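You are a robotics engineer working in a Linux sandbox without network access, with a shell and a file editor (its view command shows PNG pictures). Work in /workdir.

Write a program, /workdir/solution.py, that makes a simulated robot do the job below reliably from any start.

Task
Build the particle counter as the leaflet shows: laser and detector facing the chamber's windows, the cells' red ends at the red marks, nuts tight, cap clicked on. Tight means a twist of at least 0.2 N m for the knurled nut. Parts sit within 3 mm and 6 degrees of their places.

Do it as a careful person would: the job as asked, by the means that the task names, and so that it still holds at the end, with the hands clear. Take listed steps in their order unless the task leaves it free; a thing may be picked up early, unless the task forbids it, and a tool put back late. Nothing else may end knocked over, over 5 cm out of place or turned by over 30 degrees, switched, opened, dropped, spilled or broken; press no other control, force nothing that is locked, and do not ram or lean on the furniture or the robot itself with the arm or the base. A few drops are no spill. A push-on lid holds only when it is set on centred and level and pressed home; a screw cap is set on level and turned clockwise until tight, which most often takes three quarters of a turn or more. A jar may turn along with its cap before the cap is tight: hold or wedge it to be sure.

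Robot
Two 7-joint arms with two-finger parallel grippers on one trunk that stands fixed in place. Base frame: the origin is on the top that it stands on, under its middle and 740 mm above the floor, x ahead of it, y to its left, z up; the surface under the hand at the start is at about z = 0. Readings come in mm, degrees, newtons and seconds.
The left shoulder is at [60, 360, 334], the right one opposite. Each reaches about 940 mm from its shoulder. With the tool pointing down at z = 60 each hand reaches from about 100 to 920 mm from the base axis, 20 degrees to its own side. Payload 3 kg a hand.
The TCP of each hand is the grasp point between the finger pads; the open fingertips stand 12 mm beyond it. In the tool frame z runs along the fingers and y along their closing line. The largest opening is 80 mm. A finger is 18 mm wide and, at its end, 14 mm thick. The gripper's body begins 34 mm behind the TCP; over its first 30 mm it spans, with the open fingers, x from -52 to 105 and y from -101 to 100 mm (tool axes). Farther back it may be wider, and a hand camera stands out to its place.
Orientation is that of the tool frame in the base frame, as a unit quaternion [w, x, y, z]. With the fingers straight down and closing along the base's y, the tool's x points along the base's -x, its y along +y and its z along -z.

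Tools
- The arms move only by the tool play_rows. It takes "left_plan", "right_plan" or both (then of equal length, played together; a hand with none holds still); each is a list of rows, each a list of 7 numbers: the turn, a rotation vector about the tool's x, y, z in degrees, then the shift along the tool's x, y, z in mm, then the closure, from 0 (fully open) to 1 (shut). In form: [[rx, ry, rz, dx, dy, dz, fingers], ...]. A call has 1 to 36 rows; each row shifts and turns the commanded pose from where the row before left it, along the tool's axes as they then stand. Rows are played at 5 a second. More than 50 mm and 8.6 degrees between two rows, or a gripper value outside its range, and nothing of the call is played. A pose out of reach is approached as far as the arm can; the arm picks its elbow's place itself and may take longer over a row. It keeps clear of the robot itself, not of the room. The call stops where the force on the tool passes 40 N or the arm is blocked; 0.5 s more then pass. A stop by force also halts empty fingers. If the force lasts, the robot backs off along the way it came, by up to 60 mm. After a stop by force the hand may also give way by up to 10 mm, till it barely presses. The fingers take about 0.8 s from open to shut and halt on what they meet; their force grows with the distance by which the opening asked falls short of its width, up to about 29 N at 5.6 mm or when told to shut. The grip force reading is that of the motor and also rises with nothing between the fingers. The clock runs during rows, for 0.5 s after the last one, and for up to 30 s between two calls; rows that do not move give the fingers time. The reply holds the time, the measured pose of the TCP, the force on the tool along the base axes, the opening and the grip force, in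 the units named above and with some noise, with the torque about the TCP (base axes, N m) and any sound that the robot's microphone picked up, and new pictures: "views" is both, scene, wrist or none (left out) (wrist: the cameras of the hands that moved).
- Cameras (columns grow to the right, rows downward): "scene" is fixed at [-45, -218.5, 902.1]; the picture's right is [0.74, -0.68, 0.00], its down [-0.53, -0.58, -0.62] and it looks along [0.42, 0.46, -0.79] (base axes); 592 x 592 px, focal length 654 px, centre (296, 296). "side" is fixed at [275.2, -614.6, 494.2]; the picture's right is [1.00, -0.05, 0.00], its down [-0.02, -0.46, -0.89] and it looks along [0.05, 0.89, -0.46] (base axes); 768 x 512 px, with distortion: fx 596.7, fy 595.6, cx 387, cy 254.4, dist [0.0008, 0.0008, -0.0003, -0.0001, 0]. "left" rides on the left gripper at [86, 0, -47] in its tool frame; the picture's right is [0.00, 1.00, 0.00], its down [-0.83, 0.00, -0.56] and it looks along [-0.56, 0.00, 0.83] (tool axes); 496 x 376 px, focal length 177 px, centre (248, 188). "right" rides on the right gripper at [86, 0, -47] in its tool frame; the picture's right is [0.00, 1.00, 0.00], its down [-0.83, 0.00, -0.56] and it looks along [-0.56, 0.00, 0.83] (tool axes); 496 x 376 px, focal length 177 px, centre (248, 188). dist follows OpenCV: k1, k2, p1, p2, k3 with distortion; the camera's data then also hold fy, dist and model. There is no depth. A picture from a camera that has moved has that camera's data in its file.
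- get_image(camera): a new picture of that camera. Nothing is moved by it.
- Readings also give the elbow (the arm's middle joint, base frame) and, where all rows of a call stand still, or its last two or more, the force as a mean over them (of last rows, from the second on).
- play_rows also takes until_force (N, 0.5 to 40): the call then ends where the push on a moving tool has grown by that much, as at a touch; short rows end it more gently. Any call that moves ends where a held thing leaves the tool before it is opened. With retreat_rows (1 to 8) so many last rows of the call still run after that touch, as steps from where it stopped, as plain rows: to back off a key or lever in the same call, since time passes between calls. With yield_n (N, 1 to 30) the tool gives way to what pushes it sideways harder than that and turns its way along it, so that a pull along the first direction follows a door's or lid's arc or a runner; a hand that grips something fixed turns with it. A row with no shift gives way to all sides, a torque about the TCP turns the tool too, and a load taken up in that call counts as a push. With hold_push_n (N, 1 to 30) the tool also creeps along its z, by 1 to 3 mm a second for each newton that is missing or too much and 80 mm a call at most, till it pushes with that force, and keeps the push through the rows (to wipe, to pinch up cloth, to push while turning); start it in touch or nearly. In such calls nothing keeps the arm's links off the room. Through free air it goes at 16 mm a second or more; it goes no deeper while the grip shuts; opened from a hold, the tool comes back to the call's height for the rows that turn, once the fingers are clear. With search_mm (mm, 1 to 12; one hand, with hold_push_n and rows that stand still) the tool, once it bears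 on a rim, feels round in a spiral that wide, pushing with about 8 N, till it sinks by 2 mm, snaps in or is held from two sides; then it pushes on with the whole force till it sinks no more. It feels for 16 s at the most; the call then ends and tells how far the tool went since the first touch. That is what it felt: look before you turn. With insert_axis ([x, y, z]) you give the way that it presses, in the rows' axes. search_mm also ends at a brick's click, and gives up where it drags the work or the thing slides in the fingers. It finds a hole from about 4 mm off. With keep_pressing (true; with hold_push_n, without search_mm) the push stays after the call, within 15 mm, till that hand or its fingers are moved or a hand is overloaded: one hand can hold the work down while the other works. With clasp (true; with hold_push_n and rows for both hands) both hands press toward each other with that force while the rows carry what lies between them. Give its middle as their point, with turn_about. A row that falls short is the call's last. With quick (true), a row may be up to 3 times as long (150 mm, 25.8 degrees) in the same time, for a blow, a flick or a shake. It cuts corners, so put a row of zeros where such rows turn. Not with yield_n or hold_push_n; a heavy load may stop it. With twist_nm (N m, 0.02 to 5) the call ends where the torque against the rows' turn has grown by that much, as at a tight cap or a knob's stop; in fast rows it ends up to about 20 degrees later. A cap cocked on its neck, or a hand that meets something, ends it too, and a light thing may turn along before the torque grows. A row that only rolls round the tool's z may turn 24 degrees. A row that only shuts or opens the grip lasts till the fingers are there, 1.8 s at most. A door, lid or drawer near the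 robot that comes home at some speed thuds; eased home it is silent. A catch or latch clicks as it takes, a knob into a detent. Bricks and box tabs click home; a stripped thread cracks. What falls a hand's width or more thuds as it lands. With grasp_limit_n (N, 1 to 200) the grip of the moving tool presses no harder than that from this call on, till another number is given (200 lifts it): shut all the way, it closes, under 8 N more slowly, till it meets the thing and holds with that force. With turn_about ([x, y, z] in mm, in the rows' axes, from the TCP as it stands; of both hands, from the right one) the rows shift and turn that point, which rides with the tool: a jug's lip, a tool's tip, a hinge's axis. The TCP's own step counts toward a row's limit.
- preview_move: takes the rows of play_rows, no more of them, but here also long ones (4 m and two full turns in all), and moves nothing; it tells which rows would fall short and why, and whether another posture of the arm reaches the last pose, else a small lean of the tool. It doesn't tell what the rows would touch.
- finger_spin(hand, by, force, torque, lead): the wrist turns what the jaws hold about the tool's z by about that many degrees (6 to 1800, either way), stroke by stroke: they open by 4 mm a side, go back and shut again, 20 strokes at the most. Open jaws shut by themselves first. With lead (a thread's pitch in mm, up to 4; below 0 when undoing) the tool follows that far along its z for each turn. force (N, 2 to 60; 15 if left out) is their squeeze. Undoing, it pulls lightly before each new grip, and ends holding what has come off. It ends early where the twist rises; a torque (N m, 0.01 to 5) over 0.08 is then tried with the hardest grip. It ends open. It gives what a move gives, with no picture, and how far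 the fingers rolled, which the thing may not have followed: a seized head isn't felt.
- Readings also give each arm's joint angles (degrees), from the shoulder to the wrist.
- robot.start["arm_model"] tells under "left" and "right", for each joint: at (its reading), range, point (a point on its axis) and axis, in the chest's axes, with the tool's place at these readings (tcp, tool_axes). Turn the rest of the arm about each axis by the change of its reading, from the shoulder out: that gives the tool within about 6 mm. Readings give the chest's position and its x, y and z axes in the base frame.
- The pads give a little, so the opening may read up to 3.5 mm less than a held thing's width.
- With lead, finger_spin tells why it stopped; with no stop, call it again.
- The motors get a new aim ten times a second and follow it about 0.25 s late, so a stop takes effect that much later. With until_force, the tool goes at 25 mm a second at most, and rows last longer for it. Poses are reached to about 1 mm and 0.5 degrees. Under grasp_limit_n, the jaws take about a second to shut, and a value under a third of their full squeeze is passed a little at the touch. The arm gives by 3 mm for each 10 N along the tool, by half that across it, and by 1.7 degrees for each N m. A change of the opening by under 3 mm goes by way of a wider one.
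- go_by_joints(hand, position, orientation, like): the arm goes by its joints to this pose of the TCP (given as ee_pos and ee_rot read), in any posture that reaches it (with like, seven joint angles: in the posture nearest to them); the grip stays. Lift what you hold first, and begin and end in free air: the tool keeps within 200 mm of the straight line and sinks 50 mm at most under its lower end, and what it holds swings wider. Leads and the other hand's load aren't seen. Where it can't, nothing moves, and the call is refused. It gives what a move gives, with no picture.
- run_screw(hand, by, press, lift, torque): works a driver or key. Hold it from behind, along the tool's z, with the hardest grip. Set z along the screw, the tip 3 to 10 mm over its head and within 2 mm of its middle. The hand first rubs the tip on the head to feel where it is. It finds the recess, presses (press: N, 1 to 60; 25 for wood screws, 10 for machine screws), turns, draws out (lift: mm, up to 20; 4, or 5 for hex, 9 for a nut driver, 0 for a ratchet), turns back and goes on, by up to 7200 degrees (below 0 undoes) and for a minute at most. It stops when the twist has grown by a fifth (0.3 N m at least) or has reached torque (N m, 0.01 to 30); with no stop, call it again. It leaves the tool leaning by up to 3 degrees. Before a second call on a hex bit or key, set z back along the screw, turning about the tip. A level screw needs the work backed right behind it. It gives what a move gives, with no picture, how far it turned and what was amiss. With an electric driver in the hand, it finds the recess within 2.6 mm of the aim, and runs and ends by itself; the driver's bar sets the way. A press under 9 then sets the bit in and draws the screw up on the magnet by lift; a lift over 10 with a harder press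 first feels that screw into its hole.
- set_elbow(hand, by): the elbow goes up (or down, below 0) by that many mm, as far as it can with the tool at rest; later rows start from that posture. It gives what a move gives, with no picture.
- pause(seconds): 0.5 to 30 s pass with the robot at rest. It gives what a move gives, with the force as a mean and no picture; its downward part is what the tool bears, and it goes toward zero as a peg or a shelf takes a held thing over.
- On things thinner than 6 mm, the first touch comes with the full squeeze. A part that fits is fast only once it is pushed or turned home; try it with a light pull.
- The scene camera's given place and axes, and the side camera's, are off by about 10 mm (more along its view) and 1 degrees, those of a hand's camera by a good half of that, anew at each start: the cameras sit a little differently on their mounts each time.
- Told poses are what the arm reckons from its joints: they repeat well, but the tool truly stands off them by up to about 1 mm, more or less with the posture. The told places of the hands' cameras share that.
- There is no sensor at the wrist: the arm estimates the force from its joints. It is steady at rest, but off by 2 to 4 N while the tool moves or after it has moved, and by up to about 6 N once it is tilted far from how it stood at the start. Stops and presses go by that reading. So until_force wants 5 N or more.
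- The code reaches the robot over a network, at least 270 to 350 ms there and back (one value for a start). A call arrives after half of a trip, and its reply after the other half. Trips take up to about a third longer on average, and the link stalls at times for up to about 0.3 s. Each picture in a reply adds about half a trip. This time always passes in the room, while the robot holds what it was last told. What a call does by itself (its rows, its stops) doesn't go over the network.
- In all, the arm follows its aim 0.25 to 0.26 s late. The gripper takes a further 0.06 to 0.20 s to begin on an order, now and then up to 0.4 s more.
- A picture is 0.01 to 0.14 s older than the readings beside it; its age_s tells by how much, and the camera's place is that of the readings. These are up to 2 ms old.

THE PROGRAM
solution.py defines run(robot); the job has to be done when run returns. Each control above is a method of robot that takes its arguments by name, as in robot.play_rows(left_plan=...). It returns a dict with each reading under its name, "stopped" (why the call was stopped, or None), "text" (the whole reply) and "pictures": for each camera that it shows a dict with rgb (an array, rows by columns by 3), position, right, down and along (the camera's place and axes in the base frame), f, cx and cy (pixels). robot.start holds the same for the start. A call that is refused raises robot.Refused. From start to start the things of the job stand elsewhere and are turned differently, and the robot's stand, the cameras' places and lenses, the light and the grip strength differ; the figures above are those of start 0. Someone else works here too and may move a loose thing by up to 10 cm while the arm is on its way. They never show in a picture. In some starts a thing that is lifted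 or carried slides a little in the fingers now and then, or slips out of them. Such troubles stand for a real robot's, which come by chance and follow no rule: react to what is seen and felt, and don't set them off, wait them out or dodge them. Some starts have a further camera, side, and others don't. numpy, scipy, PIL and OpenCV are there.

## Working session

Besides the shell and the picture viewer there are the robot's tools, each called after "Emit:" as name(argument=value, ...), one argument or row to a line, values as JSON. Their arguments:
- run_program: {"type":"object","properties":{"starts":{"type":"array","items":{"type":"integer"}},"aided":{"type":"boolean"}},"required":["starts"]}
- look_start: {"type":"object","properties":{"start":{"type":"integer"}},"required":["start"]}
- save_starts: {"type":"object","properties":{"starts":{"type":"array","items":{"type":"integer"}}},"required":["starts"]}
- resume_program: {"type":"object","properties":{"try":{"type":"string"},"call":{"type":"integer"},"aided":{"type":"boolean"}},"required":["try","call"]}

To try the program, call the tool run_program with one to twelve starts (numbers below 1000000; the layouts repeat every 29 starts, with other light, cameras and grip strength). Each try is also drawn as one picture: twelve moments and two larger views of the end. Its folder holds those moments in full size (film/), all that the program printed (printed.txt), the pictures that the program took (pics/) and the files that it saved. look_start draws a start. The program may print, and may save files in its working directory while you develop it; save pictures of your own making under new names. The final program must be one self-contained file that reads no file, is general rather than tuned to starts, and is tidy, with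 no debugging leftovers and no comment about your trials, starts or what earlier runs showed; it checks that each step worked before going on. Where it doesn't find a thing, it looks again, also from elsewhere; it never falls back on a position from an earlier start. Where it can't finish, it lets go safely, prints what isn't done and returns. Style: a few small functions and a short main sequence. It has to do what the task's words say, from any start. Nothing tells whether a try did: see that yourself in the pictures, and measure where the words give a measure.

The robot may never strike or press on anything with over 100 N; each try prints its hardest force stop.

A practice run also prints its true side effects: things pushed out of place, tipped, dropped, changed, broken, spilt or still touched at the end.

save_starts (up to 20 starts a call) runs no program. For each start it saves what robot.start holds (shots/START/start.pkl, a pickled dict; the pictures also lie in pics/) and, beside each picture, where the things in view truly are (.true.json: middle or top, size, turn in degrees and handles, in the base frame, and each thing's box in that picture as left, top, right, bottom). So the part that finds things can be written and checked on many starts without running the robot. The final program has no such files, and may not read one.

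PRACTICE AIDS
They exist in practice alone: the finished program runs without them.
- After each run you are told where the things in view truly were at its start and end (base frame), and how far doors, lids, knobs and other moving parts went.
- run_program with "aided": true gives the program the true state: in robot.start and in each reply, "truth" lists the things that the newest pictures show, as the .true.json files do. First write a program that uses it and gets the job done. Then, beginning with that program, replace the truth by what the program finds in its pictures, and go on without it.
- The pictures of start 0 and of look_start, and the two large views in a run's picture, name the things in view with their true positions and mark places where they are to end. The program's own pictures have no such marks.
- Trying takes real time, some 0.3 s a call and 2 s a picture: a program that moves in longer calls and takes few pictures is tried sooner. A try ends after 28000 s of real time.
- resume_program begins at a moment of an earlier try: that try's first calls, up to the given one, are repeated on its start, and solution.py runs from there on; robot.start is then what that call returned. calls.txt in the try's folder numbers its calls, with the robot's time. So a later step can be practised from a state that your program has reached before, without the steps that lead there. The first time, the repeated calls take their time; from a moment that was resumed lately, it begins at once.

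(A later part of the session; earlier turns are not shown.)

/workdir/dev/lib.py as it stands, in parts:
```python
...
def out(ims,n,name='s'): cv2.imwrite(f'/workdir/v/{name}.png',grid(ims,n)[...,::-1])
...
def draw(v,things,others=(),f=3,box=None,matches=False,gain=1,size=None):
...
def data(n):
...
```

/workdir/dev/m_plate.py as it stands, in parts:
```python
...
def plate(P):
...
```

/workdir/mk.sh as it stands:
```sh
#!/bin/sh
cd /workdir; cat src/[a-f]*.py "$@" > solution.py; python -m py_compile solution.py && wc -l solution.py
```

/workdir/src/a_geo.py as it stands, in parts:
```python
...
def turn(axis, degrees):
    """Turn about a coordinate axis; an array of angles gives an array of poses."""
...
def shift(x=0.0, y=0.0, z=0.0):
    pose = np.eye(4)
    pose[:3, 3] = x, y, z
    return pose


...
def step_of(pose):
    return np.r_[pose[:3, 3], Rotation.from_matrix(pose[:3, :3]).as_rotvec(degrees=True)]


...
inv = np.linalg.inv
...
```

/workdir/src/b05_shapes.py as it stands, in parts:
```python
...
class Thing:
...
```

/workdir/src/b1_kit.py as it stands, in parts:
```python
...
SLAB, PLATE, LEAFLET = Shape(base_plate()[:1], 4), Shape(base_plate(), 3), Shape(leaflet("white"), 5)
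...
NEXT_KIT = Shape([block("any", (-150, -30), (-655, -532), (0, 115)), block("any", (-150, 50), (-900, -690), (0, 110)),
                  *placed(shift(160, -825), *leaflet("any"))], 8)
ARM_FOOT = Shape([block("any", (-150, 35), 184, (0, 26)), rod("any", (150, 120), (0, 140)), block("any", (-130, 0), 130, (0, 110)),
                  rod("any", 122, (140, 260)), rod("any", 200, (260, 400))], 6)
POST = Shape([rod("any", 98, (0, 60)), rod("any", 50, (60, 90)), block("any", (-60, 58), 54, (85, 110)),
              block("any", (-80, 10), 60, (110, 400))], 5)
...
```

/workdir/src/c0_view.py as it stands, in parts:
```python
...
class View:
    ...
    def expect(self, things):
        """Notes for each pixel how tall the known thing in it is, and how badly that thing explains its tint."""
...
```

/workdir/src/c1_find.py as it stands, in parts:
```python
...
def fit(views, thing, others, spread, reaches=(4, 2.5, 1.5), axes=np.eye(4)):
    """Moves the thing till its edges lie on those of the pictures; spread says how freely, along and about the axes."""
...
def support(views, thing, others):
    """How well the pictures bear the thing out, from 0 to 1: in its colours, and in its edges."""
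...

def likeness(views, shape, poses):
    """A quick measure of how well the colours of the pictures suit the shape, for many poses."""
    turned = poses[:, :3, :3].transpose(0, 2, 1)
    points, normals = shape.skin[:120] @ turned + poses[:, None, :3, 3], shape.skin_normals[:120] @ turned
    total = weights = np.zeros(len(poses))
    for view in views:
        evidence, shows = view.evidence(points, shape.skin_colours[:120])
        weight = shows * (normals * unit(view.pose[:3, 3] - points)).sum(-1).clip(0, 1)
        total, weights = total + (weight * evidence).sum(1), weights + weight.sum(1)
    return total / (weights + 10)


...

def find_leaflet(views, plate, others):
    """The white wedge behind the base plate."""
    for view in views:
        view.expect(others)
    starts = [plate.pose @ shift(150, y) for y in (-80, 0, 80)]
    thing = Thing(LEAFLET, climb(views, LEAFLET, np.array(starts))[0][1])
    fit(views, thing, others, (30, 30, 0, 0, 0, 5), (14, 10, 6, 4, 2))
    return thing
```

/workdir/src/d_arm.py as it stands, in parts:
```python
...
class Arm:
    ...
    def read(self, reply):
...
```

```bash
cd /workdir; cat src/d_arm.py src/e_plan.py src/f0_survey.py dev/main_survey.py dev/lib.py
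```

```text
# ---------------------------------------------------------------- arms

UPPER_ARM, FOREARM, WRIST = np.array([82.5, 0, 316]), np.array([-82.5, 0, 384]), np.array([-88.0, 0, 207])
PARKED = np.array([0, -30, 0, 90, 0, 120, 0.0])


def hand_boxes(opening):
    """Boxes (low and high corner, tool frame) around the fingers, the body and the camera."""
    half = opening / 2
    fingers = [[(-9, half, -7), (9, half + 14.5, 12)], [(-10, half + 3, -20), (10, half + 22, -5)],
               [(-11, half + 8, -34), (11, half + 27, -18)]]
    fingers += [[(a[0], -b[1], a[2]), (b[0], -a[1], b[2])] for a, b in fingers]
    body = [[(-21, -102, -60), (21, 102, -32)], [(-32, -102, -150), (32, 102, -60)],
            [(-53, -17, -92), (0, 17, -34)], [(65, -18, -88), (114, 18, -44)], [(0, -8, -100), (80, 8, -62)]]
    return np.array(fingers + body, float)


def box_distance(boxes, points):
    """Least distance of the points from each box; below zero inside."""
    out = np.abs(points[:, None] - boxes.mean(1)) - (boxes[:, 1] - boxes[:, 0]) / 2
    return (norm(np.maximum(out, 0)) + np.minimum(out.max(-1), 0)).min(0, initial=99)


def corners(boxes):
    return np.array([c for low, high in boxes for c in itertools.product(*zip(low, high))])


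class Arm:
    """Kinematics, state and basic moves of one arm."""

    def __init__(self, robot, side):
        self.robot, self.side = robot, side
        model = robot.start["arm_model"][side]
        self.shoulder = np.add(robot.start["chest position"], model["point"][0])
        self.limits = np.array(model["range"], float)
        self.signs = np.where(np.arange(7) % 2, 1, np.sign(model["axis"][0][2]))
        self.closure, self.offset = 0.0, np.zeros(3)
        self.read(robot.start)
        self.aim = self.pose
        self.told_mount = inv(self.pose) @ camera_pose(robot.start["pictures"][side])
        self.correction, self.told_offset = np.eye(4), np.zeros(3)

    @property
    def mount(self):
        return self.told_mount @ self.correction

    def read(self, reply):
        w, x, y, z = reply[self.side + "_ee_rot"]
        self.pose = shift(*self.offset + reply[self.side + "_ee_pos"])
        self.pose[:3, :3] = Rotation.from_quat([x, y, z, w]).as_matrix()
        self.joints = np.array(reply[self.side + "_joint angles"], float)
        self.opening = reply[self.side + "_grip_width"]
        self.reply = reply
        return reply

    def links(self, joints):
        """Tool poses, and spheres (x, y, z, radius) along the arm, for rows of joint angles."""
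        q = np.atleast_2d(joints) * self.signs
        upper = shift(*self.shoulder) @ turn(Z, q[:, 0]) @ turn(Y, q[:, 1]) @ turn(Z, q[:, 2])
        fore = upper @ shift(*UPPER_ARM) @ turn(Y, q[:, 3]) @ shift(*FOREARM) @ turn(Z, q[:, 4])
        tool = fore @ turn(Y, q[:, 5]) @ shift(*WRIST) @ turn(Z, q[:, 6])
        chain = [(upper, 0, 0, 95), (upper, 0, 110, 75), (upper, 15, 210, 75), (upper, 82, 316, 100),
                 (fore, 0, -280, 75), (fore, 0, -190, 85), (fore, 0, -100, 100), (fore, 0, 0, 100),
                 (tool, 0, -250, 65), (tool, 0, -170, 60)]
        spheres = [np.c_[link[:, :3] @ (x, 0, z, 1), np.full(len(q), radius)] for link, x, z, radius in chain]
        return tool, np.stack(spheres, 1)

    def postures(self, pose):
        """All joint angles that give the pose, in steps of the last joint."""
        q7 = np.arange(*np.sort(self.limits[6] * self.signs[6]), 2)
        hand = (pose @ turn(Z, -q7))[:, :3, :3]
        wrist = pose[:3, 3] - self.shoulder - hand @ WRIST
        seen = np.einsum("nji,nj->ni", hand, wrist)
        a, b = norm(UPPER_ARM), norm(FOREARM)
        found = []
        with np.errstate(invalid="ignore"):
            q4 = np.degrees(np.arccos((norm(wrist) ** 2 - a * a - b * b) / (2 * a * b))
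                            + np.arccos(UPPER_ARM @ FOREARM / (a * b)))
            bent = turn(Y, -q4)[:, :3, :3] @ UPPER_ARM + FOREARM
            for way in (1, -1):
                q6 = np.degrees(way * np.arccos(bent[:, Z] / np.hypot(seen[:, X], seen[:, Z]))
                                - np.arctan2(seen[:, X], seen[:, Z]))
                across = np.einsum("nij,nj->ni", turn(Y, q6)[:, :3, :3], seen)
                q5 = np.degrees(np.arctan2(0, bent[:, X]) - np.arctan2(across[:, Y], across[:, X]))
                upper = hand @ (turn(Y, -q6) @ turn(Z, -q5) @ turn(Y, -q4))[:, :3, :3]
                for lean in (1, -1):
                    q123 = np.degrees([np.arctan2(lean * upper[:, Y, Z], lean * upper[:, X, Z]),
                                       lean * np.arccos(upper[:, Z, Z]),
                                       np.arctan2(lean * upper[:, Z, Y], -lean * upper[:, Z, X])])
                    found.append(np.stack([*q123, q4, q5, q6, q7], 1))
        low, high = self.limits.T
        joints = (np.vstack(found) * self.signs - low) % 360 + low
        return joints[((joints > low + 2) & (joints < high - 2)).all(1)]

    def strain(self, joints):
        """How awkward postures are: twisted, near a joint's end or stretched."""
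        room = np.minimum(joints - self.limits[:, 0], self.limits[:, 1] - joints)
        return ((joints[:, 2] / 70) ** 2 + (joints[:, 4] / 70) ** 2 + (joints[:, 0] / 130) ** 2
                + (np.maximum(1 - room / (20, 15, 20, 10, 20, 15, 30), 0) ** 2).sum(1) * 4
                + np.maximum(1 - (joints[:, 3] - 27) / 30, 0) ** 2 * 6)

    def play(self, rows, **options):
        """Plays rows; the aim follows them unless the arm stopped or fell short."""
        plan = [[*map(float, step[3:]), *map(float, step[:3]), self.closure] for step in rows]
        reply = self.read(self.robot.play_rows(**{self.side + "_plan": plan}, **options))
        for step in rows:
            self.aim = self.aim @ motion(step)
        if reply["stopped"] or max(gap(self.aim, self.pose)) > 6:
            self.aim = self.pose
        return reply

    def slide(self, goal, speed=150, **options):
        """Moves the tool in a straight line; tells whether it got there."""
        way = step_of(inv(self.aim) @ goal)
        count = int(min(max(norm(way[:3]) * 5 / speed, norm(way[3:]) / 6) + 1, 36))
        stations = [self.aim @ motion(way * k / count) for k in range(count + 1)]
        reply = self.play([step_of(inv(a) @ b) for a, b in zip(stations, stations[1:])], **options)
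        return not reply["stopped"] and max(gap(goal, self.pose)) < 3

    def swing(self, joints, pose):
        x, y, z, w = Rotation.from_matrix(pose[:3, :3]).as_quat().tolist()
        reply = self.read(self.robot.go_by_joints(hand=self.side, position=(pose[:3, 3] - self.offset).tolist(),
                                                  orientation=[w, x, y, z], like=joints.tolist()))
        self.aim = pose if not reply["stopped"] and max(gap(pose, self.pose)) < 3 else self.pose
        if reply["stopped"]:
            raise Trouble("the %s arm was stopped on its way" % self.side)

    def open_to(self, opening):
        self.closure = float(np.clip(1 - opening / 80, 0, 1))
        return self.play([np.zeros(6)])

    def align(self, views):
        """Makes the told places of the camera agree with those of the tool."""
        matrix = np.vstack([np.c_[view.told[:3, :3], np.eye(3)] for view in views])
        apart = np.concatenate([view.tool[:3, 3] - view.told[:3, 3] for view in views])
        self.told_offset = np.linalg.lstsq(matrix, apart, rcond=0.02)[0][3:]
        self.told_mount = motion(np.mean([step_of(inv(view.tool) @ shift(*self.told_offset) @ view.told)
                                          for view in views], 0))

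    def shift_frame(self, offset):
        """Lets this arm's positions agree with the common frame."""
        self.offset, self.told_offset = self.offset + offset, self.told_offset + offset
        self.pose, self.aim = shift(*offset) @ self.pose, shift(*offset) @ self.aim

    def picture(self):
        return View(self, self.robot.get_image(camera=self.side)["pictures"][self.side])


def camera_pose(picture):
    pose = shift(*picture["position"])
    pose[:3, :3] = Rotation.from_matrix(np.transpose([picture[k] for k in ("right", "down", "along")])).as_matrix()
    return pose
# ---------------------------------------------------------------- room to move

class Room:
    """The free room of one arm among the things, the walls and the other arm."""

    def __init__(self, arm, other, things, plate):
        self.arm, self.other = arm, other.links(other.joints)[1][0]
        self.points = np.vstack([apply(t.pose, np.vstack([t.shape.edge_points, t.shape.skin])) for t in things])
        self.tree = cKDTree(self.points[self.points[:, Z] > 20])
        self.walls = plate.pose[:2, 3] + (BENCH_BACK, BENCH_END)

    def hand_gap(self, pose, boxes, below=0.0):
        """Least room round the hand; what lies lower than its lowest point by more than below doesn't count."""
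        reach = apply(pose, corners(boxes))
        low, high = reach.min(0) - (20, 20, below), reach.max(0) + 20
        near = apply(inv(pose), self.points[((self.points > low) & (self.points < high)).all(1)])
        near = near[((near > boxes[:, 0].min(0) - 20) & (near < boxes[:, 1].max(0) + 20)).all(1)]
        gaps = np.minimum(box_distance(boxes, near), 20) - 3 * (boxes[:, 1, Z] < -25)
        return min(gaps.min(), (self.walls - reach[:, :2]).min() - 15, 20 if low[Z] + below > 0 else -1)

    def arm_gaps(self, joints):
        """Least room round the arm's links, for rows of joint angles."""
        spheres = self.arm.links(joints)[1][:, 2:]
        centres, radii = spheres[..., :3], spheres[..., 3]
        gaps = np.minimum(self.tree.query(centres[:, 1:], distance_upper_bound=130)[0] - radii[:, 1:], 50).min(1)
        others = norm(centres[:, :, None] - self.other[:, :3]) - self.other[:, 3]
        for room in (others.min(-1), (self.walls - centres[..., :2]).min(-1), centres[..., Z] - 30):
            gaps = np.minimum(gaps, (room - radii).min(1))
        return gaps

    def posture(self, pose, near=None, pull=200):
        """The cost and joint angles of the best clear posture for the pose."""
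        joints = self.arm.postures(pose)
        if not len(joints):
            return np.inf, None
        cost = self.arm.strain(joints) + (0 if near is None else (np.abs(joints - near).max(1) / pull) ** 2)
        joints, cost = joints[np.argsort(cost)[:80]], np.sort(cost)[:80]
        gaps = self.arm_gaps(joints)
        cost = np.where(gaps > -15, cost + (np.minimum(gaps - 10, 0) / 15) ** 2, np.inf)
        return cost.min(), joints[cost.argmin()] if np.isfinite(cost.min()) else None

    def is_clear(self, start, goal, boxes):
        """Whether the arm can go straight from one posture to the other."""
        line = np.linspace(start, goal, int(np.abs(goal - start).max() / 4) + 4)
        arm, poses = self.arm_gaps(line), self.arm.links(line)[0]
        if arm.min() < min(arm[0] - 3, arm[-1] - 3, 5):
            return False
        ends = np.minimum([self.hand_gap(pose, boxes, 20) for pose in poses[[0, -1]]], 12) - 1.5
        away = [norm(poses[:, :3, 3] - pose[:3, 3]) / 10 + end for pose, end in zip(poses[[0, -1]], ends)]
        wanted = np.minimum(np.min(away, 0), 10.5)
        return all(self.hand_gap(pose, boxes, 20) > gap_ for pose, gap_ in zip(poses[1:-1], wanted[1:-1]))

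    def routes(self, start, goal, boxes):
        """Clear lists of postures from the start to the goal, the lowest first."""
        def raised(joints, rise):
            pose = self.arm.links(joints)[0][0]
            return self.posture(shift(z=rise) @ pose, joints, 15)[1]

        vias = [[]]
        for rise in (50, 120, 220):
            a, b = raised(start, rise), raised(goal, rise)
            vias += [[a], [b], [a, b]]
        high = [np.r_[joints[0], PARKED[1:6], joints[6]] for joints in (start, goal)]
        vias += [[a, PARKED, b], [a, *high, b], [raised(start, 120), PARKED, raised(goal, 120)]]
        for via in vias:
            way = [start, *via, goal]
            if all(joints is not None for joints in via) and all(self.is_clear(*leg, boxes) for leg in zip(way, way[1:])):
                yield way[1:]

    def travel(self, joints, pose, boxes):
        """Brings the arm into the posture, which gives the pose, by a clear way."""
        for _ in range(3):
            for way in self.routes(self.arm.joints, joints, boxes):
                start = self.arm.joints
                if all(self.leg(via, pose if via is joints else None) for via in way):
                    return
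                if start is not self.arm.joints:
                    break
        raise Trouble("the %s arm finds no way" % self.arm.side)

    def leg(self, joints, pose=None, splits=2):
        """One straight way of the joints; the robot takes a wide curve only in pieces."""
        try:
            self.arm.swing(joints, self.arm.links(joints)[0][0] if pose is None else pose)
            return True
        except self.arm.robot.Refused:
            if not splits or np.abs(joints - self.arm.joints).max() < 20:
                return False
            return self.leg((self.arm.joints + joints) / 2, None, splits - 1) and self.leg(joints, pose, splits - 1)

    def reach(self, options, boxes):
        """Goes to the best of several (cost, pose) that it can reach; tells whether it did."""
        ranked = []
        for cost, pose in sorted(options, key=lambda option: option[0]):
            if len(ranked) > 2 and cost > sorted(entry[0] for entry in ranked)[2]:
                break
            strain, joints = self.posture(pose, self.arm.joints)
            if strain < 12 and self.hand_gap(pose, boxes, 20) > 10:
                ranked.append((cost + strain, joints, pose))
        for _, joints, pose in sorted(ranked, key=lambda entry: entry[0])[:3]:
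            with contextlib.suppress(Trouble):
                self.travel(joints, pose, boxes)
                return True
        return False


def viewpoints(arm, point, distance, azimuth, dip):
    """(cost, tool pose) for looking at the point, about from that direction."""
    return [((swing / 30) ** 2 + (tilt / 12) ** 2 + (farther / 50) ** 2,
             shift(*point) @ turn(Z, azimuth + swing) @ turn(Y, dip + tilt) @ shift(-distance - farther)
             @ turn(Y, 90) @ turn(Z, 90) @ inv(arm.mount))
            for swing in range(-75, 76, 15) for tilt in (-24, -12, 0, 12) for farther in (0, 50, 100)]


# ---------------------------------------------------------------- the bench

SEARCH_ORDER = ["board", "chamber", "laser", "pump", "cell 1", "cell 2", "nut 1", "nut 2", "sleeve", "capsule",
                "spacer 1", "spacer 2", "cap", "jet"]


def shape_of(name):
    return SHAPES[name.rstrip(" 12")]


class Bench:
    """The two arms, and where everything stands."""

    def __init__(self, robot):
        self.arms = [Arm(robot, side) for side in ("left", "right")]
        self.plate = Thing(PLATE, shift(370, 2000))
        self.things = {"post": Thing(POST, np.eye(4)),
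                       **{arm.side: Thing(ARM_FOOT, shift(*arm.shoulder[:2])) for arm in self.arms}}

    def others(self, *names):
        return [thing for name, thing in self.things.items() if name not in names]

    def room(self, arm, *without):
        return Room(arm, self.arms[arm is self.arms[0]], self.others(*without), self.plate)

    def park(self, arm):
        if np.abs(arm.joints - PARKED).max() > 10:
            self.room(arm).travel(PARKED, arm.links(PARKED)[0][0], hand_boxes(arm.opening))

    def look(self, arm, options):
        """A list with the picture from the best of the (cost, pose) options; empty if none can be reached."""
        self.park(self.arms[arm is self.arms[0]])
        return [arm.picture()] if self.room(arm).reach(options, hand_boxes(arm.opening)) else []

    def area(self):
        return (20, 640), (self.plate.pose[Y, 3] - 525, self.plate.pose[Y, 3] + 540)

    def overview(self):
        """Finds the base plate and the leaflet from high up."""
        views = []
        for arm, y in zip(self.arms, (200, -200)):
            views += self.look(arm, [(0, shift(400, y, 330) @ turn(Y, 15) @ DOWN)])
        self.plate.pose, score = find_plate(views)
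        if score < 0.5:
            raise Trouble("the base plate was not found")
        self.things.update(plate=self.plate, neighbour=Thing(NEXT_KIT, self.plate.pose))
        self.things["leaflet"] = find_leaflet(views, self.plate, self.others())
        return views

    def calibrate(self, arm):
        """Looks at the base plate from all round, to learn the camera's mount and the arm's offset."""
        views, side = [], np.sign(arm.shoulder[Y])
        for y, z, yaw in [(100, 170, 0), (-100, 170, 0), (0, 95, 80), (0, 95, 0), (0, 95, -80), (0, 95, -165)]:
            views += self.look(arm, [((swing / 20) ** 2 + (nearer / 25) ** 2, self.plate.pose @ shift(-20, side * (y + nearer), z)
                                      @ turn(Z, side * yaw + swing) @ DOWN)
                                     for swing in range(-40, 41, 20) for nearer in range(0, 200, 25)])
        arm.align(views)
        pose = calibrate(arm, views, self.plate.pose)
        if not any(other.offset.any() for other in self.arms):
            self.plate.pose = shift(*pose[:2, 3]) @ turn(Z, step_of(pose)[5])
        arm.shift_frame(self.plate.pose[:3, 3] - pose[:3, 3])
        return views

    def sweep(self, arm):
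        """Pictures of the arm's half of the bench."""
        views, side = [], np.sign(arm.shoulder[Y])
        for x, y, azimuth in [(470, 330, 0), (330, 400, -70), (170, 340, -150), (170, 110, -150), (170, 200, -70)]:
            point = (x, self.plate.pose[Y, 3] + side * y, 0)
            views += self.look(arm, viewpoints(arm, point, 270, side * azimuth, 75))
        return views


import pickle,time
_D=[]
_pic=Arm.picture
def _picture(self):
    pic=self.robot.get_image(camera=self.side)["pictures"][self.side]
    _D.append(dict(pic=pic,side=self.side,pose=shift(*-self.offset)@self.pose,opening=self.opening,joints=self.joints,name=_NAME[0]+str(len(_D)))); return View(self,pic)
Arm.picture=_picture; _NAME=['first']
def run(robot):
    t0=time.time(); c0=time.process_time(); b=Bench(robot)
    try:
        b.overview(); print(step_of(b.things['leaflet'].pose).round(1))
        for arm in b.arms[::-1]:
            _NAME[0]='cal'; n=len(b.calibrate(arm)); _NAME[0]='s'; m=len(b.sweep(arm))
            print(arm.side,n,m,step_of(arm.correction).round(2),arm.offset.round(2),step_of(b.plate.pose).round(2))
    finally:
        pickle.dump(dict(D=_D,start=robot.start),open('D.pkl','wb')); print(round(time.time()-t0),round(time.process_time()-c0))
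import os; os.environ["OMP_NUM_THREADS"]=os.environ["OPENBLAS_NUM_THREADS"]="1"
import pickle,sys,time,glob
import numpy as np
np.set_printoptions(suppress=True,linewidth=170,precision=2)
for f in sorted(glob.glob('/workdir/src/*.py')):
    if f.split('/')[-1][0] in 'abcde': exec(compile(open(f).read(),f,'exec'),globals())
def grid(ims,n):
    h=max(i.shape[0] for i in ims); w=max(i.shape[1] for i in ims)
    ims=[np.pad(i,((0,h-i.shape[0]),(0,w-i.shape[1]),(0,0))) for i in ims]
    while len(ims)%n: ims.append(ims[0]*0)
    return np.vstack([np.hstack(ims[k:k+n]) for k in range(0,len(ims),n)])
def out(ims,n,name='s'): cv2.imwrite(f'/workdir/v/{name}.png',grid(ims,n)[...,::-1])
class FakeArm:
    def __init__(s,side):
        s.side=side; s.pose=None; s.told_offset=np.zeros(3); s.correction=np.eye(4); s.opening=80
    @property
    def mount(s): return s.told_mount@s.correction
def load(name):
    """views of a data file, with fake arms"""
    F=pickle.load(open(f'/workdir/dev/{name}.pkl','rb')); arms={h:FakeArm(h) for h in('left','right')}; V=[]
    if 'D' in F: D=F['D']
    else:
        D=[]
        for n,s in F.items():
            w,x,y,z=s['rot']; T=shift(*s['pos']); T[:3,:3]=Rotation.from_quat([x,y,z,w]).as_matrix(); D.append(dict(pic=s['pic'],side=s['h'],pose=T,opening=s['w'],name=n))
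    for h,a in arms.items():
        W=[d for d in D if d['side']==h]
        A=np.vstack([np.c_[camera_pose(d['pic'])[:3,:3],np.eye(3)] for d in W]); b=np.concatenate([d['pose'][:3,3]-d['pic']['position'] for d in W])
        a.bias=np.linalg.lstsq(A,b,rcond=None)[0][3:]; a.told_offset=a.bias.copy()
        a.told_mount=motion(np.mean([step_of(inv(d['pose'])@shift(*a.bias)@camera_pose(d['pic'])) for d in W],0))
    for d in D:
        a=arms[d['side']]; a.opening=d['opening']; v=View(a,d['pic']); v.name=d['name']; v.raw=d['pic']['rgb']; V.append(v)
    return V,arms,F.get('start')
def draw(v,things,others=(),f=3,box=None,matches=False,gain=1,size=None):
    im=cv2.resize(np.clip(v.raw*float(gain),0,255).astype('u1'),None,fx=f,fy=f,interpolation=cv2.INTER_CUBIC); P=[]
    for t in things:
        rest=[o for o in (*things,*others) if o is not t]
        pts,pix,nor,ch=v.outline(t,rest); P.append(pix)
        for p in pix: cv2.circle(im,tuple(((p+.5)*f*16-8).round().astype(int)),8,(0,255,0),-1,cv2.LINE_AA,4)
        if matches:
            _,_,tg,tr=v.match(t,rest,2)
            for p in tg[tr>.3]: cv2.circle(im,tuple(((p+.5)*f*16-8).round().astype(int)),8,(255,0,255),-1,cv2.LINE_AA,4)
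    if box:
        c=v.pixels(things[0].middle); c=((c+.5)*f).astype(int); h=int(box*f/2)
        im=np.pad(im,((h,h),(h,h),(0,0))); c=np.clip(c,0,np.array(im.shape[1::-1])-2*h); im=im[c[1]:c[1]+2*h,c[0]:c[0]+2*h]
    im=np.ascontiguousarray(im[::-1,::-1])
    if size: im=cv2.resize(im,(size,size),interpolation=cv2.INTER_AREA)
    cv2.putText(im,getattr(v,'name',''),(3,14),0,.45,(255,255,0),1); return im
_cache={}
def data(n):
    if n not in _cache:
        V,arms,st=load(n); C=pickle.load(open('/workdir/dev/cal.pkl','rb'))[n]; T0=shift(*C['left'][0][:2,3])
        for h,a in arms.items(): a.correction=C[h][1]; a.told_offset=a.bias+T0[:3,3]-C[h][0][:3,3]
        st=st or pickle.load(open(f'/workdir/shots/{n[1:]}/start.pkl','rb'))
        tr=st.get('truth')
        if tr is None:
            import json; tr={}
            for f in glob.glob(f'/workdir/shots/{n[1:]}/**/*.true.json',recursive=True):
                j=json.load(open(f)); j=j if isinstance(j,list) else j.get('things')
                for t in j: tr[t['name'],tuple(t['centre'])]=t
            tr=list(tr.values())
        _cache[n]=V,T0,tr
    return _cache[n]
def crop(v,c,mm,size=300,gain=1):
    d=norm(np.array(c)-v.pose[:3,3]); cam=v.pose.copy(); z=unit(np.array(c)-cam[:3,3]); x=unit(np.cross(z,[0,0,1.])); y=np.cross(z,x)
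    g=(np.arange(size)+.5-size/2)*mm/size; Pp=np.array(c)+g[None,:,None]*x+g[:,None,None]*y
    im=cv2.remap(np.ascontiguousarray(v.raw),np.float32(v.pixels(Pp)),None,cv2.INTER_CUBIC); im=np.clip(im*float(gain),0,255).astype('u1')
    cv2.putText(im,f'{v.name} {d:.0f}',(3,14),0,.45,(255,255,0),1); return im,(np.array(c),x,y,mm/size)
def nearest(V,c,n,pad=15):
    W=[v for v in V if v.inside(v.pixels(np.array(c,float)),pad) and v.cast([],v.pixels(np.array([c],float)))[1][0]<0]
    return sorted(W,key=lambda v:norm(np.array(c)-v.pose[:3,3]))[:n]
def over(v,things,mm,size=300,gain=1,others=()):
    c=things[0].middle; im,(c,x,y,s)=crop(v,c,mm,size,gain); z=np.cross(x,y)
    for t in things:
        pts=apply(t.pose,v.outline(t,[o for o in (*things,*others) if o is not t])[0])-v.pose[:3,3]; pts=pts*(((c-v.pose[:3,3])@z)/(pts@z))[:,None]+v.pose[:3,3]-c
        for p in np.c_[pts@x,pts@y]/s+size/2-.5: cv2.circle(im,tuple((p*16).round().astype(int)),6,(0,255,0),-1,cv2.LINE_AA,4)
    return im
TN={'chamber':'scattering chamber','laser':'laser module','sleeve':'sheath sleeve','jet':'sample jet','capsule':'exhaust capsule','pump':'air pump','cell':'battery cell','spacer':'spacer sleeve',
 'white lens':'shaping lens','red lens':'aperture plate','blue lens':'focusing lens','green lens':'detector plate','purple lens':'collecting lens','yellow lens':'beam stop'}
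def true_things(tr):
    o=[]
    for n,m in TN.items():
        for t in tr:
            if t['name']==m and not t['tilt']: th=Thing(SHAPES[n],shift(*t['centre'])@turn(Z,t['yaw']+90)@shift(*-SHAPES[n].middle)); th.name=n; o.append(th)
    return o
cv2.setNumThreads(1)
```

View /workdir/start0/pics/000_scene.png

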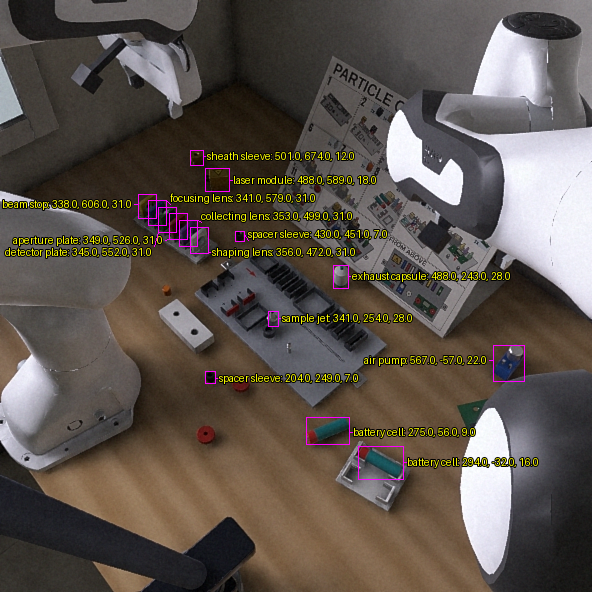

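```bash
cd /workdir; cat dev/t8.py dev/t5.py dev/t_cal.py; ls runs | tail; ls dev v | head -100
```

```text
exec(open('/workdir/dev/lib.py').read())
for n in ('D3','D8','D9','D20','D24','D28'):
    V,T0,tr=data(n); pl=Thing(PLATE,T0); W=[pl,Thing(NEXT_KIT,T0),Thing(POST,np.eye(4)),Thing(ARM_FOOT,shift(60,360)),Thing(ARM_FOOT,shift(60,-360))]
    lf=find_leaflet([v for v in V if v.name=='first'],pl,W); print(n,step_of(inv(T0)@lf.pose))
def wire(v,things,f=1.3):
    im=cv2.resize(v.raw,None,fx=f,fy=f)
    for t in things:
        P=apply(t.pose,t.shape.edge_points); P=P[(P-v.pose[:3,3])@v.pose[:3,2]>20]
        for p in v.pixels(P): cv2.circle(im,tuple(((p+.5)*f).astype(int).clip(-9,2000)),0,(0,255,0),-1)
    return im[::-1,::-1]
V=data('D9')[0]; V2=data('S13')[0]
out([wire(V[k],W[2:]) for k in(3,6,13)]+[wire(v,W[2:]) for v in V2 if v.name=='lbase'],2)
exec(open('/workdir/dev/lib.py').read())
def scenery():
    return [Thing(Shape([rod('any',(180,130),(0,140)),rod('any',150,(140,420))],10),shift(60,y)) for y in(360,-360)]+[Thing(Shape([rod('any',100,(0,110)),block('any',(-120,58),60,(85,330))],10),np.eye(4))]
for n in sys.argv[1:]:
    V,T0,tr=data(n); y0=T0[1,3]; W=[Thing(PLATE,T0)]+scenery(); t0=time.time()
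    lf=Thing(LEAFLET,T0@shift(150,20)); W.append(lf)
    area=((0,640),(y0-520,y0+520)); ims=[]; TT=true_things(tr); txt=[]
    for name in ['rack','board','chamber','laser','pump','cell','cell','nut','nut','sleeve','stand','tray','capsule','spacer','spacer','cap','jet']:
        t=time.time()
        for v in V: v.expect(W)
        t1=time.time()
        sh={'rack':FULL_RACK,'stand':STAND,'tray':TRAY}.get(name) or SHAPES[name]
        sc,th=search(V,sh,W,area,name in('jet','capsule'))
        if th is None: txt.append(f'{name} NONE'); continue
        e=[(norm(o.middle-th.middle),sh.angle_between(o.pose,th.pose)) for o in TT if o.name==name]
        txt.append(f'{name} {th.support[0]:.2f}/{th.support[1]:.2f} '+('e %.1f %.0f'%min(e) if e else ''))
        ims.append(over(closest(V,th.middle,1)[0],[th],2.6*sh.radius+15,160,1.2,W)); W.append(th)
    print(n,'%.0fs (expect %.2f)'%(time.time()-t0,t1-t),' | '.join(txt)); out(ims,9,n)
exec(open('/workdir/dev/lib.py').read())
C={}
for n in sys.argv[1:]:
    V,arms,st=load(n); C[n]={}
    F=[v for v in V if v.name in('first','b0','rb0','plate_0_70')]
    P0,sc=find_plate(F); print(n,P0[:2,3],round(sc,2))
    for h,a in arms.items():
        W=[v for v in V if v.arm is a and v.name.rstrip('0123456789') in('cal','b','rb') or v.arm is a and v.name[:2] in('pl','pA','pB','pC','pD','pE','to','bo') and v.name[:5]!='board']
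        t=time.time(); T=calibrate(a,W,P0); th=Thing(PLATE,T)
        r,w=joined((v.pixels(apply(T,m[0])),*m[1:]) for v in W for m in [v.match(th,[],1.5)])
        print('  ',h,len(W),step_of(T)[[0,1,2,5]],step_of(a.correction),'med %.2f trust %.2f'%(np.median(abs(r[w>.3])),w.mean()),'%.1fs'%(time.time()-t))
        C[n][h]=(T,a.correction)
pickle.dump(C,open('/workdir/dev/cal.pkl','wb'))
007_start3
007_start8
007_start9
008_start3
009_start20
009_start24
009_start28
009_start8
009_start9
010_start9
dev:
C9.pkl
D20.pkl
D24.pkl
D28.pkl
D3.pkl
D8.pkl
D9.pkl
S13.pkl
S13_cal.pkl
S19.pkl
S19_cal.pkl
ba.py
cal.pkl
chk.py
cols.pkl
crop.py
cv.py
geo.py
kin.py
lib.py
lib0.py
m_parts.py
m_plate.py
main_close.py
main_survey.py
mos.py
ortho.py
plate9.pkl
refine.py
sheet.py
show.py
t1.py
t2.py
t3.py
t4.py
t5.py
t6.py
t7.py
t8.py
t_cal.py
tr.py

v:
D3.png
D9.png
l1.png
l2.png
l3.png
o.png
s.png
s2.png
scene0.png
scene_a.png
scene_b.png
side0.png
```

```bash
cd /workdir; python - <<'E'
import re
s=open('src/c1_find.py').read()
i=s.index('def find_leaflet')
s=s[:i]+'''def find_leaflet(views, plate, others):
    """The white wedge behind the base plate."""
    for view in views:
        view.expect(others)
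    poses = np.array([plate.pose @ shift(x, y) @ turn(Z, yaw) for x in range(125, 176, 10)
                      for y in range(-100, 101, 10) for yaw in range(-8, 9, 4)])
    thing = Thing(LEAFLET, poses[likeness(views, LEAFLET, poses, 2000).argmax()])
    fit(views, thing, others, (10, 20, 0, 0, 0, 2), (10, 6, 4, 2))
    return thing
'''
s=s.replace('def likeness(views, shape, poses):','def likeness(views, shape, poses, count=120):').replace('shape.skin[:120]','shape.skin[:count]').replace('skin_normals[:120]','skin_normals[:count]').replace('skin_colours[:120]','skin_colours[:count]')
open('src/c1_find.py','w').write(s)
E
cat > dev/t8.py <<'E'
exec(open('/workdir/dev/lib.py').read())
ims=[]
for n in ('D3','D8','D9','D20','D24','D28'):
    V,T0,tr=data(n); pl=Thing(PLATE,T0); W=[pl,Thing(NEXT_KIT,T0),Thing(POST,np.eye(4)),Thing(ARM_FOOT,shift(60,360)),Thing(ARM_FOOT,shift(60,-360))]
    F=[v for v in V if v.name=='first']; t=time.time()
    lf=find_leaflet(F,pl,W); print(n,step_of(inv(T0)@lf.pose),time.time()-t)
    lf2=find_leaflet(V,pl,W); print(n,step_of(inv(T0)@lf2.pose),time.time()-t)
    if n in('D3','D28'): ims+=[draw(v,[lf],W,1.2) for v in F]
out(ims,2)
E
rm v/s.png; python dev/t8.py
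```

```text
D3 [148.03  59.     0.    -0.     0.    -4.85] 0.7768921852111816
D3 [148.18  58.76   0.    -0.     0.    -4.89] 4.622352123260498
D8 [166.13 -75.25   0.    -0.     0.     6.54] 0.7661504745483398
D8 [128.6  -75.91   0.     0.     0.     6.6 ] 4.855283737182617
D9 [152.27  25.6    0.     0.     0.    -1.12] 0.5778846740722656
D9 [152.77  25.73   0.     0.     0.    -1.24] 4.512987375259399
D20 [168.96 -12.82   0.    -0.     0.     0.68] 0.6367032527923584
D20 [170.02 -12.77   0.    -0.     0.     0.5 ] 4.47830057144165
D24 [161.66 -13.76   0.    -0.     0.     0.4 ] 0.6317849159240723
D24 [161.86 -14.74   0.    -0.     0.     0.48] 4.399468421936035
D28 [150.54 -22.2    0.    -0.     0.     0.69] 0.6828222274780273
D28 [151.32 -21.92   0.    -0.     0.     0.49] 4.689978122711182
```

```bash
cd /workdir; cat > dev/t8.py <<'E'
exec(open('/workdir/dev/lib.py').read())
ims=[]
for n in ('D8',):
    V,T0,tr=data(n); pl=Thing(PLATE,T0); W=[pl,Thing(NEXT_KIT,T0),Thing(POST,np.eye(4)),Thing(ARM_FOOT,shift(60,360)),Thing(ARM_FOOT,shift(60,-360))]
    F=[v for v in V if v.name=='first']; t=time.time()
    lf=find_leaflet(F,pl,W); print(n,step_of(inv(T0)@lf.pose),time.time()-t, support(V,lf,W))
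    lf2=find_leaflet(V,pl,W); print(n,step_of(inv(T0)@lf2.pose),time.time()-t, support(V,lf2,W))
    ims+=[draw(v,[l],W,1.2) for l in (lf,lf2) for v in F]
out(ims,2)
E
rm v/s.png; python dev/t8.py
```

```text
Traceback (most recent call last):
  File "/workdir/dev/t8.py", line 6, in <module>
    lf=find_leaflet(F,pl,W); print(n,step_of(inv(T0)@lf.pose),time.time()-t, support(V,lf,W))
                                                                             ~~~~~~~^^^^^^^^
  File "/workdir/src/c1_find.py", line 66, in support
    evidence, shows = view.evidence(points, colours)
                      ~~~~~~~~~~~~~^^^^^^^^^^^^^^^^^
  File "/workdir/src/c0_view.py", line 56, in evidence
    shows = self.inside(pixels) & (self.tops[row, column] < points[..., Z] + 8) & (colours != ANY)
                                   ^^^^^^^^^
AttributeError: 'View' object has no attribute 'tops'
```

View /workdir/v/s.png

```text
The path /workdir/v/s.png does not exist. Please provide a valid path.
```

```bash
cd /workdir; sed -i 's/time.time()-t, support(V,lf,W))/time.time()-t, support(F,lf,W))/; s/support(V,lf2,W)/support(F,lf2,W)/' dev/t8.py; python dev/t8.py
```

```text
D8 [166.13 -75.25   0.    -0.     0.     6.54] 0.7638823986053467 (np.float64(0.9005146718516602), np.float64(0.21087877021820556))
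D8 [128.6  -75.91   0.     0.     0.     6.6 ] 4.583558559417725 (np.float64(0.891331079979533), np.float64(0.6372236057011171))
```

View /workdir/v/s.png

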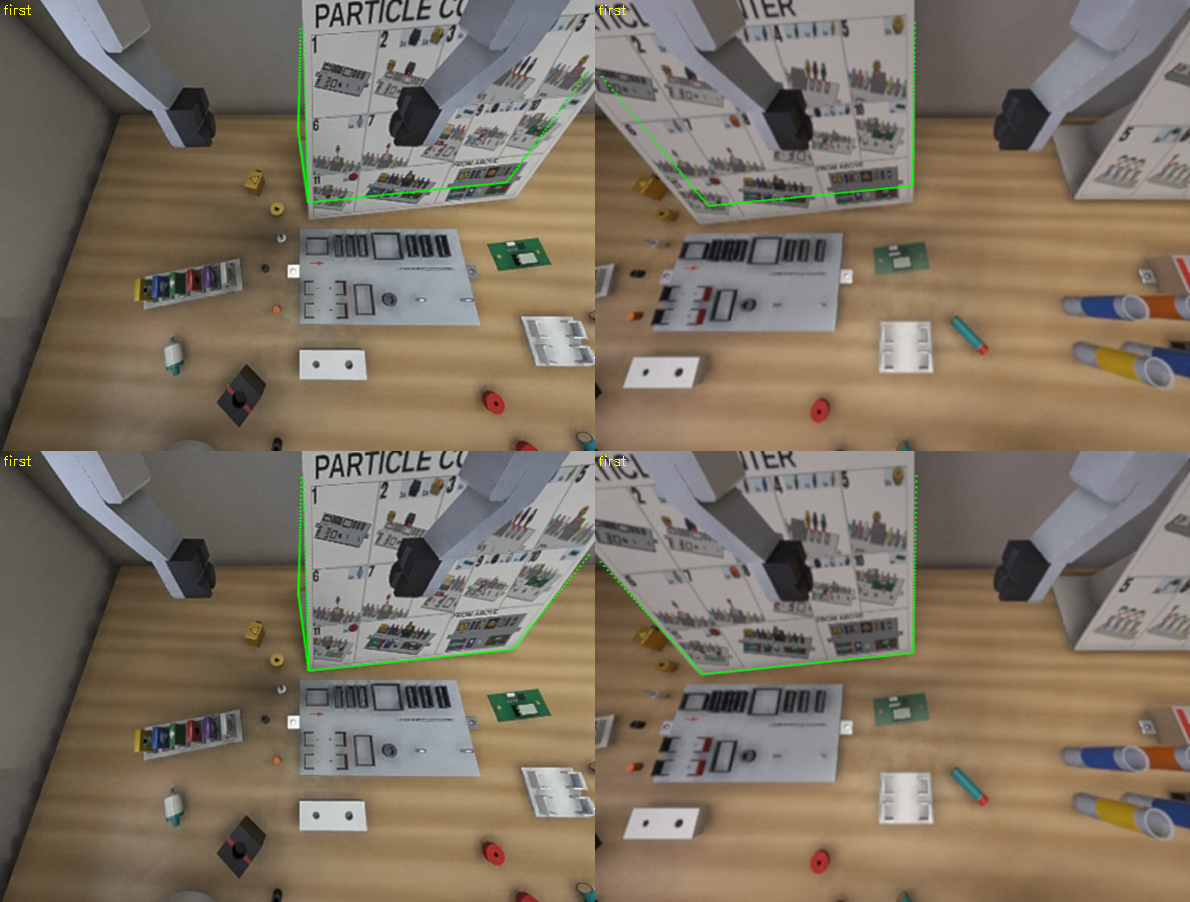

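```bash
cd /workdir; python - <<'E'
s=open('src/c1_find.py').read()
i=s.index('def find_leaflet')
s=s[:i]+'''def find_leaflet(views, plate, others):
    """The white wedge behind the base plate."""
    for view in views:
        view.expect(others)
    found = []
    for x in range(110, 191, 16):
        poses = np.array([plate.pose @ shift(x, y) @ turn(Z, yaw) for y in range(-110, 111, 10) for yaw in (-6, 0, 6)])
        found.append(Thing(LEAFLET, poses[likeness(views, LEAFLET, poses, 2000).argmax()]))
        fit(views, found[-1], others, (10, 20, 0, 0, 0, 3), (10, 6, 4, 2))
    return max(found, key=lambda thing: sum(support(views, thing, others)))
'''
open('src/c1_find.py','w').write(s)
E
cat > dev/t8.py <<'E'
exec(open('/workdir/dev/lib.py').read())
ims=[]
for n in ('D3','D8','D9','D20','D24','D28'):
    V,T0,tr=data(n); pl=Thing(PLATE,T0); W=[pl,Thing(NEXT_KIT,T0),Thing(POST,np.eye(4)),Thing(ARM_FOOT,shift(60,360)),Thing(ARM_FOOT,shift(60,-360))]
    F=[v for v in V if v.name=='first']; t=time.time()
    for v in F: v.arm.correction=np.eye(4)
    lf=find_leaflet(F,pl,W); print(n,step_of(inv(T0)@lf.pose),time.time()-t)
E
python dev/t8.py; sed -i 's/self.things.update(plate=self.plate, neighbour=Thing(NEXT_KIT, self.plate.pose))/self.things.update(plate=self.plate, neighbour=Thing(NEXT_KIT, self.plate.pose))/' src/f0_survey.py; ./mk.sh dev/main_survey.py
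```

```text
D3 [141.63  58.95   0.     0.     0.    -3.72] 0.6958606243133545
D8 [126.26 -81.09   0.    -0.     0.     6.61] 0.5718479156494141
D9 [157.19  23.08  -0.     0.     0.     0.6 ] 0.3807947635650635
D20 [162.6  -16.01   0.    -0.    -0.     0.65] 0.38891077041625977
D24 [161.69 -16.3    0.    -0.     0.     0.36] 0.6561541557312012
D28 [148.16 -16.6    0.    -0.     0.     0.71] 0.7277686595916748
1017 solution.py
```

Emit:
run_program(
  starts=[3,13],
  aided=true,
)

```text
start 3: the program ran to its end; ended at 137 s after 93 calls; force stops 0; side effects: none; picture: runs/011_start3/film.png
truly, at the start (base frame, mm): focusing lens middle [362.0, 697.0, 31.0], turned -85.0 degrees; aperture plate middle [366.0, 643.0, 31.0], turned -85.0 degrees; shaping lens middle [370.0, 589.0, 31.0], turned -85.0 degrees; beam stop middle [359.0, 724.0, 31.0], turned -85.0 degrees; collecting lens middle [368.0, 616.0, 31.0], turned -85.0 degrees; detector plate middle [364.0, 670.0, 31.0], turned -85.0 degrees; laser module middle [242.0, 545.0, 18.0], turned 123.0 degrees; scattering chamber middle [226.0, 670.0, 23.0], turned 12.0 degrees; sheath sleeve middle [467.0, 704.0, 12.0], turned 81.0 degrees; sample jet middle [301.0, 162.0, 20.0], turned -88.0 degrees; exhaust capsule middle [95.0, 545.0, 28.0], turned 131.0 degrees; air pump middle [341.0, 112.0, 22.0], turned 44.0 degrees; battery cell middle [113.0, 20.0, 9.0], turned 109.0 degrees; battery cell middle [320.0, 30.0, 9.0], turned 89.0 degrees; spacer sleeve middle [163.0, 56.0, 7.0], turned 150.0 degrees; spacer sleeve middle [262.0, 359.0, 7.0], turned -141.0 degrees
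truly, at the end (base frame, mm): focusing lens middle [362.0, 697.0, 31.0], turned -85.0 degrees; aperture plate middle [366.0, 643.0, 31.0], turned -85.0 degrees; shaping lens middle [370.0, 589.0, 31.0], turned -85.0 degrees; beam stop middle [359.0, 724.0, 31.0], turned -85.0 degrees; collecting lens middle [368.0, 616.0, 31.0], turned -85.0 degrees; detector plate middle [364.0, 670.0, 31.0], turned -85.0 degrees; laser module middle [242.0, 545.0, 18.0], turned 123.0 degrees; scattering chamber middle [226.0, 670.0, 23.0], turned 12.0 degrees; sheath sleeve middle [467.0, 704.0, 12.0], turned 81.0 degrees; sample jet middle [301.0, 162.0, 20.0], turned -88.0 degrees; exhaust capsule middle [95.0, 545.0, 28.0], turned 131.0 degrees; air pump middle [341.0, 112.0, 22.0], turned 44.0 degrees; battery cell middle [113.0, 20.0, 9.0], turned 109.0 degrees; battery cell middle [320.0, 30.0, 9.0], turned 89.0 degrees; spacer sleeve middle [163.0, 56.0, 7.0], turned 150.0 degrees; spacer sleeve middle [262.0, 359.0, 7.0], turned -141.0 degrees
[512.4 409.6   0.    0.    0.   -3.7]
right 6 5 [ -1.09  14.6  -14.22   0.07   0.27   0.06] [0.   0.   0.03] [ 3.7024e+02  3.5045e+02  0.0000e+00  0.0000e+00  0.0000e+00 -3.0000e-02]
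left 6 5 [ -2.23  14.04 -28.85  -0.46   0.24   0.33] [-0.84  0.43  0.02] [ 3.7024e+02  3.5045e+02  0.0000e+00  0.0000e+00  0.0000e+00 -3.0000e-02]
84 4

start 13: the program ran to its end; ended at 92 s after 53 calls; force stops 0; side effects: none; picture: runs/011_start13/film.png
truly, at the start (base frame, mm): focusing lens middle [333.0, 319.0, 31.0], turned -87.0 degrees; aperture plate middle [336.0, 265.0, 31.0], turned -87.0 degrees; shaping lens middle [338.0, 211.0, 31.0], turned -87.0 degrees; beam stop middle [332.0, 346.0, 31.0], turned -87.0 degrees; collecting lens middle [337.0, 238.0, 31.0], turned -87.0 degrees; detector plate middle [334.0, 292.0, 31.0], turned -87.0 degrees; laser module middle [120.0, -32.0, 18.0], turned -61.0 degrees; scattering chamber middle [449.0, 452.0, 23.0], turned 86.0 degrees; sheath sleeve middle [136.0, 36.0, 12.0], turned 156.0 degrees; sample jet middle [490.0, -22.0, 8.0], turned 91.0 degrees; exhaust capsule middle [246.0, -22.0, 28.0], turned -38.0 degrees; air pump middle [531.0, -168.0, 22.0], turned 105.0 degrees; battery cell middle [329.0, -213.0, 9.0], turned 49.0 degrees; battery cell middle [226.0, -285.0, 16.0], turned 109.0 degrees; spacer sleeve middle [258.0, 178.0, 7.0], turned -94.0 degrees; spacer sleeve middle [143.0, 125.0, 7.0], turned 56.0 degrees
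truly, at the end (base frame, mm): focusing lens middle [333.0, 319.0, 31.0], turned -87.0 degrees; aperture plate middle [336.0, 265.0, 31.0], turned -87.0 degrees; shaping lens middle [338.0, 211.0, 31.0], turned -87.0 degrees; beam stop middle [332.0, 346.0, 31.0], turned -87.0 degrees; collecting lens middle [337.0, 238.0, 31.0], turned -87.0 degrees; detector plate middle [334.0, 292.0, 31.0], turned -87.0 degrees; laser module middle [120.0, -32.0, 18.0], turned -61.0 degrees; scattering chamber middle [449.0, 452.0, 23.0], turned 86.0 degrees; sheath sleeve middle [136.0, 36.0, 12.0], turned 156.0 degrees; sample jet middle [490.0, -22.0, 8.0], turned 91.0 degrees; exhaust capsule middle [246.0, -22.0, 28.0], turned -38.0 degrees; air pump middle [531.0, -168.0, 22.0], turned 105.0 degrees; battery cell middle [329.0, -213.0, 9.0], turned 49.0 degrees; battery cell middle [226.0, -285.0, 16.0], turned 109.0 degrees; spacer sleeve middle [258.0, 178.0, 7.0], turned -94.0 degrees; spacer sleeve middle [143.0, 125.0, 7.0], turned 56.0 degrees
[502.6  77.8   0.    0.    0.    5.3]
right 6 5 [ -1.39  13.99 -16.65  -0.03  -0.42   0.12] [0.   0.   0.03] [3.7089e+02 3.4000e-01 0.0000e+00 0.0000e+00 0.0000e+00 5.0000e-02]
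left 6 5 [  2.97  19.06 -24.42  -0.09   0.12  -0.13] [0.11 0.11 0.05] [3.7089e+02 3.4000e-01 0.0000e+00 0.0000e+00 0.0000e+00 5.0000e-02]
59 4
```

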